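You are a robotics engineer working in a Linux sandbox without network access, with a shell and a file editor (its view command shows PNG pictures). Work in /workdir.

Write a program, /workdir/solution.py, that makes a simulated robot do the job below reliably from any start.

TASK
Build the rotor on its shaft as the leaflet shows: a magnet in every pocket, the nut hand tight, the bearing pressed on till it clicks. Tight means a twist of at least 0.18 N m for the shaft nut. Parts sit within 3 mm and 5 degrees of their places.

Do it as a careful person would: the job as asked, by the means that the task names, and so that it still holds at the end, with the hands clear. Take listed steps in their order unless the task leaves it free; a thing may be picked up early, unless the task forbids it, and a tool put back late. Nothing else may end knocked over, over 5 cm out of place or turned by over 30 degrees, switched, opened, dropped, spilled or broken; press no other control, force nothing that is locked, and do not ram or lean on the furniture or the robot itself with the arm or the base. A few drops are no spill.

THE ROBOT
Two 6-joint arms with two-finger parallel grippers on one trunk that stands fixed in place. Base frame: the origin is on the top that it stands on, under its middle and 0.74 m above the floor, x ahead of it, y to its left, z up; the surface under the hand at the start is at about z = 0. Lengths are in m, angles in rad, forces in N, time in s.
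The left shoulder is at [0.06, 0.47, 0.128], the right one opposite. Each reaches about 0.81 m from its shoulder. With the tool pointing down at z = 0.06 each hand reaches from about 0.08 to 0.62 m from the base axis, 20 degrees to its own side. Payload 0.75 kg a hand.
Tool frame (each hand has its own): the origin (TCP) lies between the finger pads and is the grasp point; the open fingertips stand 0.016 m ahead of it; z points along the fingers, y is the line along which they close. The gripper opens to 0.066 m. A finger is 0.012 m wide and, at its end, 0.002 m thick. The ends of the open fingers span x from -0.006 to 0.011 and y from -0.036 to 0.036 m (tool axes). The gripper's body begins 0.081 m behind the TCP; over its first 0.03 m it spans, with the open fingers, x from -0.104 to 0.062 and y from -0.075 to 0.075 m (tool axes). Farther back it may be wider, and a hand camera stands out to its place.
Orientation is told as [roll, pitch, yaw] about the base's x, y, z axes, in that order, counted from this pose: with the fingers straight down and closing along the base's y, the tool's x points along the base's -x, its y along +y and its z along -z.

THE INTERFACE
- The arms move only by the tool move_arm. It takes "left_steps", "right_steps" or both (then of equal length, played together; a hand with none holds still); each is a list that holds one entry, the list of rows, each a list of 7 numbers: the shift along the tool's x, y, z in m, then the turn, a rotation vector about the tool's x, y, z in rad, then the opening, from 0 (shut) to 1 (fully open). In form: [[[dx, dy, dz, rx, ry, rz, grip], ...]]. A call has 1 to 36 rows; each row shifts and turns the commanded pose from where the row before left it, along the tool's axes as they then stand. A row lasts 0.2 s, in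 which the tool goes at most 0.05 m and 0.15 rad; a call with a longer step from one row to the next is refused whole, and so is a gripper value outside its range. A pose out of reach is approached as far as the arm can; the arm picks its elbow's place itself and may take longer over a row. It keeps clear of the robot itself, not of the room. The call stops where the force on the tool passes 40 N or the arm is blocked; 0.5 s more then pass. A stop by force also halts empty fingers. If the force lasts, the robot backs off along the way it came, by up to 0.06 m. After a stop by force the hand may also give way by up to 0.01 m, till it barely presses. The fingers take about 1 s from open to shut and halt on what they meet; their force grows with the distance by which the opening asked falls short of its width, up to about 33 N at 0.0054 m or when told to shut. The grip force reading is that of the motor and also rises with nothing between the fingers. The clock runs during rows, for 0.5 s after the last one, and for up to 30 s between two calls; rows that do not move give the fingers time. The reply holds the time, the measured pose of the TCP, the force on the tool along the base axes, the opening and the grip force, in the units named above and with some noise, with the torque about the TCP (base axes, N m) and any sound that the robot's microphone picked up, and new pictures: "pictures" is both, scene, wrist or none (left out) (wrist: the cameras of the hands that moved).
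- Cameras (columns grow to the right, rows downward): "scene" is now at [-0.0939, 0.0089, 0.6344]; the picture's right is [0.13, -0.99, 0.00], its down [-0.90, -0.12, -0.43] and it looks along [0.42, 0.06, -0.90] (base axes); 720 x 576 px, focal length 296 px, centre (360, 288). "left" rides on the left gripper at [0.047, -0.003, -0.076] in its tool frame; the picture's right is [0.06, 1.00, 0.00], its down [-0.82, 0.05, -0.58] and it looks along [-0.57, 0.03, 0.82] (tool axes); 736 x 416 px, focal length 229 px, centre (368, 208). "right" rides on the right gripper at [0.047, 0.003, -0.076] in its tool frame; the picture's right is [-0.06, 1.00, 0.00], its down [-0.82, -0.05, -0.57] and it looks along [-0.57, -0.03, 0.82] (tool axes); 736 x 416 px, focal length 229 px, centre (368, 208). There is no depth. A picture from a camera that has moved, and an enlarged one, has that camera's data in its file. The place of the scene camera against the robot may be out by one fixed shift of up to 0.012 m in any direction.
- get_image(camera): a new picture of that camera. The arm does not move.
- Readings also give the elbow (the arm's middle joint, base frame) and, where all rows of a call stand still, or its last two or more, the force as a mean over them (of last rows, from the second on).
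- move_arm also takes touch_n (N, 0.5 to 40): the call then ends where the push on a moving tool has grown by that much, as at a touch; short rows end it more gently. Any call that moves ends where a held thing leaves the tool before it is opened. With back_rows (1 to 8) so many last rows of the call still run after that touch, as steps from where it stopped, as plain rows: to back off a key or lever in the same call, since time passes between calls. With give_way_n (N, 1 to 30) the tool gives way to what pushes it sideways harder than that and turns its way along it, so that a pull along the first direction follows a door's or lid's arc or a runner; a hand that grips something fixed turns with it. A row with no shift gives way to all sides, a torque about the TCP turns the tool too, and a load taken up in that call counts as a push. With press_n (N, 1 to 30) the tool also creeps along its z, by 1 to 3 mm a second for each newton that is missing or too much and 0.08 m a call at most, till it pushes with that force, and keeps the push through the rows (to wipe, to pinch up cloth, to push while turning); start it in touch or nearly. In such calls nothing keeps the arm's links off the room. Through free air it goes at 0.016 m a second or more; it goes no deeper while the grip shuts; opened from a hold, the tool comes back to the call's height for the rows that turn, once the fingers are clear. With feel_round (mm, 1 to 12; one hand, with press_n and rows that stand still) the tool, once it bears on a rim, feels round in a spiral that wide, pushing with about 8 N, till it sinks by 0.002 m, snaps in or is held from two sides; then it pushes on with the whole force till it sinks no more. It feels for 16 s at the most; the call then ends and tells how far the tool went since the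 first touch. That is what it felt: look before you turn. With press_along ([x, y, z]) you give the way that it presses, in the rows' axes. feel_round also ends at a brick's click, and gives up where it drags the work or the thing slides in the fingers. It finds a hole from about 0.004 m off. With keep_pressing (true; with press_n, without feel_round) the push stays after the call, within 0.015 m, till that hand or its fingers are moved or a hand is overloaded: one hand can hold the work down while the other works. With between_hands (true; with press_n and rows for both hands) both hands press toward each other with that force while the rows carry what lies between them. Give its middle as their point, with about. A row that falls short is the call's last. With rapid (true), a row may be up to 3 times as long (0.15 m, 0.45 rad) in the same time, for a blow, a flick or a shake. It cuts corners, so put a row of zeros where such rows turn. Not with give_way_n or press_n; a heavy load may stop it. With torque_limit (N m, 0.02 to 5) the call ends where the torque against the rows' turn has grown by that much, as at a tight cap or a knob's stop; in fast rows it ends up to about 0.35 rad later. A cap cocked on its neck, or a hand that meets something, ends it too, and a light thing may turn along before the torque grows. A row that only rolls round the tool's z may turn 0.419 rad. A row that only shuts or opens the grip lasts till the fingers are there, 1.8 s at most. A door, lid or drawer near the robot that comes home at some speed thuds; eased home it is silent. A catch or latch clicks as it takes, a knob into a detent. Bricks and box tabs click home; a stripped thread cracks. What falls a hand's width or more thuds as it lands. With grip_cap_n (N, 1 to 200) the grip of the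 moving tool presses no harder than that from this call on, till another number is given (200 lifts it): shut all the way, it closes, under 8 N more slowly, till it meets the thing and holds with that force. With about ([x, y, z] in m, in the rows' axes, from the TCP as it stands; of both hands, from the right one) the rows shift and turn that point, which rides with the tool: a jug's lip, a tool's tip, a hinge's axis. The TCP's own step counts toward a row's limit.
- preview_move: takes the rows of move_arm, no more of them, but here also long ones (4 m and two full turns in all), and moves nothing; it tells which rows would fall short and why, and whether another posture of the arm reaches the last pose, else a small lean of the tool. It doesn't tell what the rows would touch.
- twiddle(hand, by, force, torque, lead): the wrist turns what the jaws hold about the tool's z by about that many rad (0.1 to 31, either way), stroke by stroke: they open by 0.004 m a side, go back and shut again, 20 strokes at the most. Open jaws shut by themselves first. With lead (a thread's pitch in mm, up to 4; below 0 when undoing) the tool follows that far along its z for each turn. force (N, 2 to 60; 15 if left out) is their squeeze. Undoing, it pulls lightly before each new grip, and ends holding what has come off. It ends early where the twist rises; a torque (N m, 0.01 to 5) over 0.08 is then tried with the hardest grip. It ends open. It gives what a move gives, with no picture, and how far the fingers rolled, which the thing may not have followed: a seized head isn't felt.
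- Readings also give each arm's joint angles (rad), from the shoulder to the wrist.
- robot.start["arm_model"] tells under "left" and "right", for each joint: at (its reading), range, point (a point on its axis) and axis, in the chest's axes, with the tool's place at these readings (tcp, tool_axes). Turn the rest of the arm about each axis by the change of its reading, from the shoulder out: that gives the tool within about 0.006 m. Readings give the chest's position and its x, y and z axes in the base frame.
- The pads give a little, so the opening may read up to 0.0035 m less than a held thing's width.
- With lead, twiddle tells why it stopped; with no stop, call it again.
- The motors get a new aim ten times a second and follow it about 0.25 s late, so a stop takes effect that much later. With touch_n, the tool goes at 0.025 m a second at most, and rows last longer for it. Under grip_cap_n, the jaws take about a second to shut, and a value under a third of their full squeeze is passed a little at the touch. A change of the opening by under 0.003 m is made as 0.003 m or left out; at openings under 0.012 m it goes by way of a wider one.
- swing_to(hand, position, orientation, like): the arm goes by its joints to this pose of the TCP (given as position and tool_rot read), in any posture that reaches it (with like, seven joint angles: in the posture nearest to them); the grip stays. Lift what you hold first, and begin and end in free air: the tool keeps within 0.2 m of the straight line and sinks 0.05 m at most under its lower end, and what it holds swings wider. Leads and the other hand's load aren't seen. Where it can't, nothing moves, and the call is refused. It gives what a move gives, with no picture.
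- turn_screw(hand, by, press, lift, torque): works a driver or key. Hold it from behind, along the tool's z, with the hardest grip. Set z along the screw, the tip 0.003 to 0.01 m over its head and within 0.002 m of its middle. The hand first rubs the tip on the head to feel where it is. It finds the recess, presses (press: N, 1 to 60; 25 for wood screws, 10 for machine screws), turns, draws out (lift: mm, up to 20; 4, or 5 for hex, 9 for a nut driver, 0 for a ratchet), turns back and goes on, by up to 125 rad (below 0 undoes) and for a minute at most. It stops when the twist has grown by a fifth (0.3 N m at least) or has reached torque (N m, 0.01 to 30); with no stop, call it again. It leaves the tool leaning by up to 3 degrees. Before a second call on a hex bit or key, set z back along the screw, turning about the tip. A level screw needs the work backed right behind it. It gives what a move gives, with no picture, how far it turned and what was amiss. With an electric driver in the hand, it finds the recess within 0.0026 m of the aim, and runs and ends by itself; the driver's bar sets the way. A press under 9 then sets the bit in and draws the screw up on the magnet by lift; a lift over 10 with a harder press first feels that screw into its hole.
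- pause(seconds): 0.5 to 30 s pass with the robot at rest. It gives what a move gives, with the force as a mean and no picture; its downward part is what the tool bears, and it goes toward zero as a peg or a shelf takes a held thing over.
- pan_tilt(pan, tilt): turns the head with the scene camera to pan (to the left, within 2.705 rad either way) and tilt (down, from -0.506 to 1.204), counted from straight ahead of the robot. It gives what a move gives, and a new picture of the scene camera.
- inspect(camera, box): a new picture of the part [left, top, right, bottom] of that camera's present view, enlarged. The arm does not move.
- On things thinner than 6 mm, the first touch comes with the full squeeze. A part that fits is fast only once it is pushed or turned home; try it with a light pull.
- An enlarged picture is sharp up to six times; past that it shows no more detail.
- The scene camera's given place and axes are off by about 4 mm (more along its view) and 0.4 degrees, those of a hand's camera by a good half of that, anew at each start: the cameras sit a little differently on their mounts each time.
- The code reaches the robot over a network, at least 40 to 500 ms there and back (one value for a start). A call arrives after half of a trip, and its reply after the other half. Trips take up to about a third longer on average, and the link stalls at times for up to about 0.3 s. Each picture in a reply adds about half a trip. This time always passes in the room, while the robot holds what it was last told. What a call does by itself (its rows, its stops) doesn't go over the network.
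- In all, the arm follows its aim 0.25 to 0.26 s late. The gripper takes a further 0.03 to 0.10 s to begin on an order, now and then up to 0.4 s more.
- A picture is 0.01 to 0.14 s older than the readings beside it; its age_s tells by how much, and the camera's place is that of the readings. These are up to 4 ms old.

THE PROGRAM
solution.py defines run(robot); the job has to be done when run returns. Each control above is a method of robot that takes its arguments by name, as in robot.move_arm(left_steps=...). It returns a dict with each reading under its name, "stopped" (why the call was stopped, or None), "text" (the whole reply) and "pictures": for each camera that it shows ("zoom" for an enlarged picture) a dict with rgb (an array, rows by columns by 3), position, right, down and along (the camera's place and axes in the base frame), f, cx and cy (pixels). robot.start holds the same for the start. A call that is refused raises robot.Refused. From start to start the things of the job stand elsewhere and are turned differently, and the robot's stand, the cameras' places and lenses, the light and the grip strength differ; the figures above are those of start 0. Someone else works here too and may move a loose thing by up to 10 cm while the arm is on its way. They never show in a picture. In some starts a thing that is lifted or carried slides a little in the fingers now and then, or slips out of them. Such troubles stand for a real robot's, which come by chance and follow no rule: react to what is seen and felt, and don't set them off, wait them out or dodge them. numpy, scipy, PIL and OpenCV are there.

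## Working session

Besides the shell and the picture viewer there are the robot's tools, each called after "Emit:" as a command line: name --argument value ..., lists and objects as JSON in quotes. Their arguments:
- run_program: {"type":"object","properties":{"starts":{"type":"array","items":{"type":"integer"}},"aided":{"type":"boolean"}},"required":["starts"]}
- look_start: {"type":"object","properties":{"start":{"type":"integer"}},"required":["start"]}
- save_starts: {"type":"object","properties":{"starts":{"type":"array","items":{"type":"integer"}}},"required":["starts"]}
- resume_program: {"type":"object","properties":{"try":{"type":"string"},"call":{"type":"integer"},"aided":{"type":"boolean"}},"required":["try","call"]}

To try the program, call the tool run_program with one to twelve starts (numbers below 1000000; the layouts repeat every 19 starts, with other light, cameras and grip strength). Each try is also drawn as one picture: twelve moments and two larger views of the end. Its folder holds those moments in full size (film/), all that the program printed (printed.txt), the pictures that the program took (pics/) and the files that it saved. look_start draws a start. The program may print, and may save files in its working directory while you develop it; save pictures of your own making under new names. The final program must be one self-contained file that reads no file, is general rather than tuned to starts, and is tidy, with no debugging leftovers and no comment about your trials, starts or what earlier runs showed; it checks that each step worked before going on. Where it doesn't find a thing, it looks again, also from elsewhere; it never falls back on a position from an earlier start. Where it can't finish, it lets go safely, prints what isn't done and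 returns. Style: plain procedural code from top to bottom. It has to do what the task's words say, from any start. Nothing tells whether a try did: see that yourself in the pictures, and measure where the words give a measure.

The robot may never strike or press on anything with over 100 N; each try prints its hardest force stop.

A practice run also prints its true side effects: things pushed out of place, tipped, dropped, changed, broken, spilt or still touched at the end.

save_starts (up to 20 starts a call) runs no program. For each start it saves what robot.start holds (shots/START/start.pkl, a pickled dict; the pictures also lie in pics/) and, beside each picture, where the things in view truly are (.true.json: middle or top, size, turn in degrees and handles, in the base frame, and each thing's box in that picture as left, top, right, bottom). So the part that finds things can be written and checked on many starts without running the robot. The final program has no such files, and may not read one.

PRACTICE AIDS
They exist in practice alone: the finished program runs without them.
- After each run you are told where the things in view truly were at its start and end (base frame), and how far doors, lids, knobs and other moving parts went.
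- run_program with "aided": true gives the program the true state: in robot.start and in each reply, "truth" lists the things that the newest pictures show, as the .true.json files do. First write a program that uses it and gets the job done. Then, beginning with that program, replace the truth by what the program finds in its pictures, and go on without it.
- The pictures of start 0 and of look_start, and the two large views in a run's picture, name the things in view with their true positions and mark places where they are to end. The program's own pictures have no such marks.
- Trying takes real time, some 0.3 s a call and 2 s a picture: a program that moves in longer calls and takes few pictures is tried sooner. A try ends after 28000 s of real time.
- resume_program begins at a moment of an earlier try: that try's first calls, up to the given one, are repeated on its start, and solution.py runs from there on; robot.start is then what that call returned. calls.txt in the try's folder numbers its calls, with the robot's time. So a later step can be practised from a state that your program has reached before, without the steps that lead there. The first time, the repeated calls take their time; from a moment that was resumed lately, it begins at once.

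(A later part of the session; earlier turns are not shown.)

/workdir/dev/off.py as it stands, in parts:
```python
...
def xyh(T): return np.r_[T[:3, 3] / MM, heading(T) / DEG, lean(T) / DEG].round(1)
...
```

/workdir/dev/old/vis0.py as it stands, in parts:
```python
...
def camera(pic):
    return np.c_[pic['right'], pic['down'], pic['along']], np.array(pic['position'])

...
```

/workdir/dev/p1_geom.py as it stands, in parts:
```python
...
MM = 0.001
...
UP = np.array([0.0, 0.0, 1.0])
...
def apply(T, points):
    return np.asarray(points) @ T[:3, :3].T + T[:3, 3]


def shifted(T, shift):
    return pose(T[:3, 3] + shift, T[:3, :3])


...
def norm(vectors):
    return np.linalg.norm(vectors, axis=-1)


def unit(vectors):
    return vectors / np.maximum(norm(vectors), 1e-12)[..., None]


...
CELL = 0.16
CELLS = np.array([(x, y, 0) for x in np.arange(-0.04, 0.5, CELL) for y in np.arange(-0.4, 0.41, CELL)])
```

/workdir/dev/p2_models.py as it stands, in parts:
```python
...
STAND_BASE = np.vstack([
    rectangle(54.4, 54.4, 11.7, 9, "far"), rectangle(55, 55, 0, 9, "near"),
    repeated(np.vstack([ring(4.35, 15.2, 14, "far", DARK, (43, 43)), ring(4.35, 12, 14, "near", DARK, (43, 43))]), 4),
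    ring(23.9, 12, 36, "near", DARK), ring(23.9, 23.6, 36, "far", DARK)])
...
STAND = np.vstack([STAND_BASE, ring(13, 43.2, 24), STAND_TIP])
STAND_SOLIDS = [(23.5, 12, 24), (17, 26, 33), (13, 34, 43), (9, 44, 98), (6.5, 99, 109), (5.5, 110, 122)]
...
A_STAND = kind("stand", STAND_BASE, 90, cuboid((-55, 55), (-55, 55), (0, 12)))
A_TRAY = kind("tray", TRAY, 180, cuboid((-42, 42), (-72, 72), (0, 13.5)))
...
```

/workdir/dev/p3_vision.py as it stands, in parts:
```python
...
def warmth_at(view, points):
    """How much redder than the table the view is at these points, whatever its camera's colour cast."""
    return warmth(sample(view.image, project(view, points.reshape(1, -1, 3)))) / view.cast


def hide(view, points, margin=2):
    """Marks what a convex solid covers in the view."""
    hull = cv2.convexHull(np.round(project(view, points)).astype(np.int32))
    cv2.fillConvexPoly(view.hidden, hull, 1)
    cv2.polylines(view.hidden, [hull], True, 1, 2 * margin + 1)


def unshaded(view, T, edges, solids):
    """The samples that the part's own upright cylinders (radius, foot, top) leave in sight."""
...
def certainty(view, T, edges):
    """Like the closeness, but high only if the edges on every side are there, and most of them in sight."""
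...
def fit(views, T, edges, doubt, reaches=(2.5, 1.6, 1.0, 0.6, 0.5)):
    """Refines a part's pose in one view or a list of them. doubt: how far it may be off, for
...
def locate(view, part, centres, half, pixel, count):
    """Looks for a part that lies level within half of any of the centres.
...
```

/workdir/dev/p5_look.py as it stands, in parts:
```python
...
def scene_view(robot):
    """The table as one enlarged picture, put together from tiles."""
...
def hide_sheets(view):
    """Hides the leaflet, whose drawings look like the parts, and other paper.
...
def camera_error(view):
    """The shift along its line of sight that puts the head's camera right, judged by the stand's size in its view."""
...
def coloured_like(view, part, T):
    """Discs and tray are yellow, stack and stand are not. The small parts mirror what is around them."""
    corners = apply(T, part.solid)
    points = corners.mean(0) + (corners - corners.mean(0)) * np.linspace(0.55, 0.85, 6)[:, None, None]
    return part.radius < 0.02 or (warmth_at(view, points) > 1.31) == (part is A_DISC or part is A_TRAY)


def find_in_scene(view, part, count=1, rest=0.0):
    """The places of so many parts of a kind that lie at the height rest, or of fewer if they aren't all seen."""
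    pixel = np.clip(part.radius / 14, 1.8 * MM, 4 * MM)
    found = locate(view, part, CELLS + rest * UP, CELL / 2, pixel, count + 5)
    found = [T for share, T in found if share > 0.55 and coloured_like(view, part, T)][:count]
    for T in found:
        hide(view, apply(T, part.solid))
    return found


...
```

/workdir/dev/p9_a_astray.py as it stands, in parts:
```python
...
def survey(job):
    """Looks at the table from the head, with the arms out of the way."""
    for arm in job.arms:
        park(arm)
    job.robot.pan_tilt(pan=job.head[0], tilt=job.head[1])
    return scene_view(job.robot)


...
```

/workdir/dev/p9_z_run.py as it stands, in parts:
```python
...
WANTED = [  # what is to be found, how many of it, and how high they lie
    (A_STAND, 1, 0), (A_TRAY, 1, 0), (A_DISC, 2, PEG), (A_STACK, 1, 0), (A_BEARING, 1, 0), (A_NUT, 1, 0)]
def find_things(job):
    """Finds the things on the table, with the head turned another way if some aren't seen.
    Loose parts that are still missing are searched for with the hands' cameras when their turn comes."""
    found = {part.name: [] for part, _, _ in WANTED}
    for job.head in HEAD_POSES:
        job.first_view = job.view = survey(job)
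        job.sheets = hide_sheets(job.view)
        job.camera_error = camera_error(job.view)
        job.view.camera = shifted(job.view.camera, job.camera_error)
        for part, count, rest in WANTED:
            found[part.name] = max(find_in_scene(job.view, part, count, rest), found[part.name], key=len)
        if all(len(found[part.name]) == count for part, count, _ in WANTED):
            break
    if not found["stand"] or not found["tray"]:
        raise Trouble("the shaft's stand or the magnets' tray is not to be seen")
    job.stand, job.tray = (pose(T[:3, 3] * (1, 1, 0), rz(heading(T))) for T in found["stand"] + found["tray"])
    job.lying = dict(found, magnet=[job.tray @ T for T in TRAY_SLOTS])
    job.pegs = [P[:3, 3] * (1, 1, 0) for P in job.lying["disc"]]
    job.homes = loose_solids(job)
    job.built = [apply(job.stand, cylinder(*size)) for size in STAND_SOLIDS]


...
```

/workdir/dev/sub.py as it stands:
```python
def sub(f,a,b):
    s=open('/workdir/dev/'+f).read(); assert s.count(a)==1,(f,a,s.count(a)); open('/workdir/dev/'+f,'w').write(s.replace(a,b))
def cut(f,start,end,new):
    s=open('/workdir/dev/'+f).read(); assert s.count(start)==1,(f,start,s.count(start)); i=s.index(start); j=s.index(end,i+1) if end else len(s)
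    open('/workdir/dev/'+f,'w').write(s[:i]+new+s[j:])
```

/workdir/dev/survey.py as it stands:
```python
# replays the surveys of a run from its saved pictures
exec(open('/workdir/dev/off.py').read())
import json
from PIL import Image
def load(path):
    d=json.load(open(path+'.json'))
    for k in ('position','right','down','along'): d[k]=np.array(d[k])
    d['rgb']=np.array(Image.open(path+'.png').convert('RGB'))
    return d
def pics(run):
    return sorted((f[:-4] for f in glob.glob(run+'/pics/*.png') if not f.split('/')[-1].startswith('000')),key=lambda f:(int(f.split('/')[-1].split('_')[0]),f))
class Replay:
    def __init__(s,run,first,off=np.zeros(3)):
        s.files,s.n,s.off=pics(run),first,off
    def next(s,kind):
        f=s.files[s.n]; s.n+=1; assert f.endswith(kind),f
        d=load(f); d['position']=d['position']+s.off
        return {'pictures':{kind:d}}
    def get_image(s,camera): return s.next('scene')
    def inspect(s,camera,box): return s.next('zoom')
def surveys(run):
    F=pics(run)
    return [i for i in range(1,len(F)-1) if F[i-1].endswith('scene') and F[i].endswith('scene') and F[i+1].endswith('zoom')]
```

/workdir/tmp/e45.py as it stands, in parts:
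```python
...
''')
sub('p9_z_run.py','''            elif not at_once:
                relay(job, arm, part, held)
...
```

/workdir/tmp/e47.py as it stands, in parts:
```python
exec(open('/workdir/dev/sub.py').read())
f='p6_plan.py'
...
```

```bash
cd /workdir && python3 - <<'E'
exec(open('/workdir/dev/sub.py').read())
sub('p9_z_run.py','''        job.sheets = hide_sheets(job.view)
        job.camera_error = camera_error(job.view)
        job.view.camera = shifted(job.view.camera, job.camera_error)
''','''        job.camera_error = camera_error(job.view)
        job.view.camera = shifted(job.view.camera, job.camera_error)
        job.sheets = hide_sheets(job.view)
''')
E
cat > /tmp/s5.py <<'E'
exec(open('/workdir/dev/survey.py').read())
from multiprocessing import Pool
cv2.setNumThreads(1)
NAMES={'lamination stack':'stack','brass end disc':'disc','shaft nut':'nut','rotor bearing':'bearing'}
def truth(k):
    out={'stack':[],'disc':[],'nut':[],'bearing':[]}
    mags=[]
    for f in glob.glob('shots/%d/pics/*.true.json'%(k%19)):
        for t in json.load(open(f))['things']:
            if t['name'] in NAMES: out[NAMES[t['name']]].append(np.array(t['centre'][:2]))
    return out
def one(a):
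    run,extra=a
    try:
        n=surveys(run)[0]
        if n>3: return None
        cam=load(pics(run)[n])['along']
        v=scene_view(Replay(run,n,extra*cam))
    except Exception as e:
        return None
    t0=time.process_time()
    results = []
    view=v
    for s0, T in locate(view, A_STAND, CELLS, CELL / 2, 4 * MM, 3):
        edges, ray = unshaded(view, T, STAND_BASE, STAND_SOLIDS), unit(T[:3, 3] - view.camera[:3, 3])
        res=[]
        for farther in (-0.025, 0, 0.025):
            guess = fit(view, shifted(T, farther * ray), edges, (30, 30, 30, 0.3, 0.3, 10), (6, 4, 3, 2, 1.5, 1, 0.6))
            res.append((certainty(view, guess, edges), guess[2, 3]))
        results.append(max(res))
    results.sort(reverse=True)
    share,height=results[0]
    e=-height * view.camera[:3, 2] / view.camera[2, 2] * (share > 0.3)
    v.camera=shifted(v.camera,e); hide_sheets(v)
    out=dict(run=run,extra=extra,share=share,second=results[1][0],height=height,time=time.process_time()-t0)
    for part,count,rest in WANTED:
        pixel = np.clip(part.radius / 14, 1.8 * MM, 4 * MM)
        L=[]
        for s,T in locate(v, part, CELLS + rest * UP, CELL / 2, pixel, count + 5):
            corners = apply(T, part.solid)
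            points = corners.mean(0) + (corners - corners.mean(0)) * np.linspace(0.55, 0.85, 6)[:, None, None]
            L.append((s,warmth_at(v,points),coloured_like(v,part,T),T))
        for T in [l[3] for l in L if l[0]>0.55 and l[2]][:count]: hide(v,apply(T,part.solid))
        out[part.name]=L
    out['truth']=truth(int(run.split('start')[1]))
    return out
if __name__=='__main__':
    runs={}
    for r in sorted(glob.glob('runs/0[3-9]*_start*')):
        if os.path.exists(r+'/pics') and surveys(r) and surveys(r)[0]<=3: runs[r.split('start')[1]]=r
    runs=list(runs.values())
    rng=np.random.default_rng(0)
    jobs=[(r,0.0) for r in runs] if sys.argv[1]=='0' else [(r,rng.choice([-0.018,0.018])) for r in runs[::2]]
    print(len(jobs))
    with Pool(2) as p: R=[r for r in p.map(one,jobs,1) if r]
    pickle.dump(R,open('/tmp/s5_%s.pkl'%sys.argv[1],'wb')); print(len(R))
E
(time python3 /tmp/s5.py 0) 2>&1 | tail
```

```text
Still running in the background as job /tmp/bash_jobs.1000/6d212a4f711e (pid 20480).
```

```bash
cat > /tmp/s6.py <<'E'
exec(open('/workdir/dev/off.py').read())
R=pickle.load(open('/tmp/s5_%s.pkl'%sys.argv[1],'rb'))
print(len(R),'stand certainty',np.percentile([r['share'] for r in R],[0,2,10,50]),'second',np.percentile([r['second'] for r in R],[50,90,100]),'height',np.percentile([r['height']/MM for r in R],[0,5,50,95,100]),'time',np.mean([r['time'] for r in R]))
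S={}
for r in R:
    st=[l for l in r['stand'] if l[0]>0.55 and l[2]]
    if not st: print('NO STAND',r['run'],r['extra'],r['share']); continue
    T=st[0][3]; true=np.round(T[:2,3]/0.05)*0.05; off=T[:2,3]-true
    tr=dict(r['truth'],stand=[true],tray=[true+(0,-0.19)])
    for part,count,rest in WANTED:
        d=S.setdefault(part.name,dict(err=[],share=[],warm=[],fshare=[],fwarm=[]))
        L=r[part.name]
        chosen=[l for l in L if l[0]>0.55 and l[2]][:count]
        def err(l): return min([norm(l[3][:2,3]-off-t) for t in tr[part.name]],default=0)/MM
        if len(chosen)<count or any(err(l)>12 for l in chosen): print('BAD',r['run'],r['extra'],part.name,[(round(l[0],2),round(float(l[1]),2),round(err(l))) for l in L[:4]])
        if not tr[part.name]: continue
        for l in L:
            if err(l)<12: d['err'].append(err(l)); d['share'].append(l[0]); d['warm'].append(l[1])
            else:
                if l[2]: d['fshare'].append(l[0])
                if l[0]>0.55: d['fwarm'].append(l[1])
for k,d in S.items():
    p=lambda a,q:np.percentile(a,q).round(2) if len(a) else None
    print(k,'err',p(d['err'],[50,90,100]),'share',p(d['share'],[0,2,10,50]),'warm',p(d['warm'],[0,50,100]),'| false share',p(d['fshare'],[90,99,100]),'false warm',p(d['fwarm'],[0,50,100]),len(d['fwarm']))
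E
echo ok
```

```text
ok
```

```bash
cd /workdir && cat /tmp/bash_jobs.1000/6d212a4f711e/stdout; python3 /tmp/s6.py 0; (python3 /tmp/s5.py 1 > /tmp/s5_1.txt 2>&1 &)
```

```text
242
242

real	11m56.094s
user	22m19.040s
sys	0m52.169s
242 stand certainty [0.68 0.7  0.73 0.84] second [0.19 0.23 0.28] height [-13.23  -6.66   0.35   7.2   18.86] time 0.5622807168223148
BAD runs/042_start1000 0.0 nut [(np.float64(0.53), 1.02, 3), (np.float64(0.49), 0.99, 145), (np.float64(0.29), 1.07, 547), (np.float64(0.27), 0.99, 118)]
BAD runs/045_start1019 0.0 nut [(np.float64(0.61), 1.16, 329), (np.float64(0.5), 1.03, 1), (np.float64(0.41), 1.06, 86), (np.float64(0.37), 1.02, 160)]
BAD runs/046_start1021 0.0 nut [(np.float64(0.36), 1.05, 118), (np.float64(0.35), 0.94, 3), (np.float64(0.33), 1.03, 166), (np.float64(0.32), 1.03, 100)]
BAD runs/068_start1054 0.0 disc [(np.float64(0.53), 1.63, 68), (np.float64(0.43), 1.09, 162), (np.float64(0.31), 1.14, 206), (np.float64(0.21), 0.99, 137)]
BAD runs/068_start1054 0.0 stack [(np.float64(0.27), 0.91, 398), (np.float64(0.26), 0.98, 263), (np.float64(0.25), 1.62, 106), (np.float64(0.24), 0.93, 665)]
BAD runs/071_start1078 0.0 nut [(np.float64(0.43), 0.96, 3), (np.float64(0.37), 1.05, 117), (np.float64(0.36), 1.02, 168), (np.float64(0.33), 1.04, 188)]
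stand err [0. 0. 0.] share [0.75 0.8  0.83 0.89] warm [0.84 0.89 0.96] | false share [0.22 0.28 0.33] false warm None 0
tray err [1.67 2.75 3.96] share [0.78 0.88 0.88 1.  ] warm [1.64 1.97 2.15] | false share [0.3  0.31 0.31] false warm [1.09 1.18 1.27] 453
disc err [1.45 2.64 4.17] share [0.63 0.71 0.89 1.  ] warm [1.31 1.71 1.94] | false share [0.21 0.25 0.53] false warm [1.04 1.08 1.15] 238
stack err [0.83 1.78 3.26] share [0.95 0.96 0.98 0.99] warm [0.91 1.02 1.13] | false share [0.25 0.34 0.42] false warm None 0
bearing err [0.82 2.01 5.18] share [0.93 0.96 0.98 1.  ] warm [1.26 1.39 1.58] | false share [0.24 0.37 0.44] false warm None 0
nut err [0.9  3.06 5.15] share [0.35 0.59 0.83 0.98] warm [0.84 0.94 1.09] | false share [0.39 0.5  0.67] false warm [1.03 1.15 1.17] 5
```

```bash
cd /workdir && python3 - <<'E'
exec(open('/workdir/dev/off.py').read())
R=pickle.load(open('/tmp/s5_0.pkl','rb'))
rows=[]
for r in R:
    if '1054' in r['run']: continue
    for l in r['disc'][:2]: rows.append((round(float(l[1]),2),round(float(l[0]),2),r['run'],bool(l[2])))
print(sorted(rows)[:10]); print(sorted(rows,key=lambda x:x[1])[:10])
rows=[(round(float(l[1]),2),round(float(l[0]),2),r['run']) for r in R for l in r['tray'] if l[0]>0.55 and not l[2]]
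print(sorted(rows)[-6:])
rows=[(round(float(l[0]),2),round(float(l[1]),2),r['run'],xyh(l[3])[:2]) for r in R for l in r['nut'][:3] if l[0]>0.5 and norm(l[3][:2,3]-r['truth']['nut'][0])>0.04] 
print(rows)
print([ (r['run'],xyh(r['disc'][0][3])) for r in R if r['disc'][0][1]<1.45][:5])
E
cat /tmp/s5_1.txt
```

```text
[(1.07, 0.78, 'runs/045_start1014', False), (1.07, 0.79, 'runs/070_start1069', False), (1.07, 0.81, 'runs/040_start115', False), (1.07, 0.81, 'runs/065_start1047', False), (1.07, 0.86, 'runs/032_start47', False), (1.07, 0.95, 'runs/034_start19', False), (1.07, 0.95, 'runs/066_start1048', False), (1.07, 0.97, 'runs/065_start1045', False), (1.07, 1.0, 'runs/040_start114', False), (1.08, 0.91, 'runs/031_start9', False)]
[(1.84, 0.63, 'runs/042_start1005', True), (1.7, 0.68, 'runs/033_start59', True), (1.9, 0.68, 'runs/036_start78', True), (1.85, 0.7, 'runs/036_start78', True), (1.8, 0.7, 'runs/042_start1005', True), (1.09, 0.72, 'runs/041_start121', False), (1.78, 0.72, 'runs/076_start1089', True), (1.77, 0.73, 'runs/039_start97', True), (1.79, 0.74, 'runs/041_start121', True), (1.74, 0.74, 'runs/065_start1046', True)]
[(1.25, 1.0, 'runs/039_start98'), (1.25, 1.0, 'runs/078_start1094'), (1.26, 0.72, 'runs/039_start98'), (1.26, 1.0, 'runs/076_start1080'), (1.27, 0.64, 'runs/031_start21'), (1.27, 1.0, 'runs/031_start21')]
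[(0.67, 1.17, 'runs/034_start69', array([196.5, 376.4])), (0.57, 1.15, 'runs/039_start89', array([201.1, 318. ])), (0.52, 1.0, 'runs/039_start102', array([-19.3, -21.3])), (0.52, 0.99, 'runs/044_start1001', array([-30.4, -18.9])), (0.56, 1.03, 'runs/042_start1011', array([-31.5, -29.1])), (0.61, 1.16, 'runs/045_start1019', array([193.3, 366.8])), (0.55, 1.16, 'runs/052_start125', array([364.8, 366. ])), (0.52, 1.17, 'runs/065_start1044', array([260.4, 361.3])), (0.52, 1.16, 'runs/066_start1055', array([269.2, 314.7])), (0.67, 1.15, 'runs/066_start1057', array([200.7, 373.8])), (0.55, 1.15, 'runs/069_start135', array([256.1, 466.1])), (0.53, 0.98, 'runs/076_start1079', array([ -5.9, -22.1]))]
[('runs/034_start19', array([359.3,  41. ,  14.1,   0. ,   0. ])), ('runs/032_start42', array([109.6,  97.8,  11.8,   0. ,   0.1])), ('runs/037_start88', array([186.6, 159.5,  13.8,  -0. ,   0.1])), ('runs/042_start1011', array([100.5, 189.2,  12.1,   0. ,   0.1])), ('runs/045_start1023', array([ 21.7, 260.6,  13.4,  -0. ,   0.1]))]
121
```

```bash
cd /workdir && python3 - <<'E'
exec(open('/workdir/dev/off.py').read())
R=pickle.load(open('/tmp/s5_0.pkl','rb'))
rows=[]
for r in R:
    T=r['stand'][0][3]; off=T[:2,3]-np.round(T[:2,3]/0.05)*0.05
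    for l in r['disc']:
        if min([norm(l[3][:2,3]-off-t) for t in r['truth']['disc']],default=1)<0.012: rows.append((round(float(l[1]),2),round(float(l[0]),2),r['run'],xyh(l[3])[:2].tolist()))
for x in sorted(rows)[:10]: print(x)
E
grep -n "coloured_like" dev/p*.py
```

```text
(1.31, 1.0, 'runs/065_start1039', [58.1, 95.3])
(1.34, 1.0, 'runs/042_start1011', [101.5, 94.7])
(1.39, 1.0, 'runs/077_start146', [68.9, 82.7])
(1.39, 1.0, 'runs/078_start1096', [69.6, 98.9])
(1.4, 1.0, 'runs/071_start1076', [70.3, 132.7])
(1.42, 1.0, 'runs/042_start1011', [100.5, 189.2])
(1.43, 1.0, 'runs/034_start67', [112.7, 91.2])
(1.44, 1.0, 'runs/032_start42', [109.6, 97.8])
(1.44, 1.0, 'runs/065_start1039', [58.7, 192.4])
(1.45, 1.0, 'runs/039_start104', [119.0, 78.8])
dev/p5_look.py:53:def coloured_like(view, part, T):
dev/p5_look.py:64:    found = [T for share, T in found if share > 0.55 and coloured_like(view, part, T)][:count]
dev/p8_mount.py:107:    return T if closeness(view, T, edges) > 0.42 and coloured_like(view, part, T) else None
dev/p9_a_astray.py:88:    return certainty(view, P, edges) * (plainness(view, P) if part is A_MAGNET else coloured_like(view, part, P))
dev/p9_a_astray.py:162:    likely = [P[:3, 3] for share, P in alike if share > 0.7 and coloured_like(job.view, part, P)]
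```

```bash
cd /workdir && python3 - <<'E'
exec(open('/workdir/dev/sub.py').read())
sub('p5_look.py','''def coloured_like(view, part, T):
    """Discs and tray are yellow, stack and stand are not. The small parts mirror what is around them."""''','''def coloured_like(view, part, T, yellow=1.31):
    """Discs and tray are yellow, stack and stand are not. The small parts mirror what is around them.
    yellow: the warmth from which a colour counts as that."""''')
sub('p5_look.py','(warmth_at(view, points) > 1.31)','(warmth_at(view, points) > yellow)')
sub('p5_look.py','''    found = locate(view, part, CELLS + rest * UP, CELL / 2, pixel, count + 5)
    found = [T for share, T in found if share > 0.55 and coloured_like(view, part, T)][:count]
''','''    yellow = 1.45 if part is A_TRAY else 1.23  # brass pales where it mirrors the light
    found = locate(view, part, CELLS + rest * UP, CELL / 2, pixel, count + 5)
    found = [T for share, T in found if share > 0.55 and coloured_like(view, part, T, yellow)][:count]
''')
E
sleep 240; cat /tmp/s5_1.txt; python3 /tmp/s6.py 1
```

```text
121Traceback (most recent call last):
  File "/tmp/s6.py", line 2, in <module>
    R=pickle.load(open('/tmp/s5_%s.pkl'%sys.argv[1],'rb'))
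                  ~~~~^^^^^^^^^^^^^^^^^^^^^^^^^^^^^^^^^^^
FileNotFoundError: [Errno 2] No such file or directory: '/tmp/s5_1.pkl'
```

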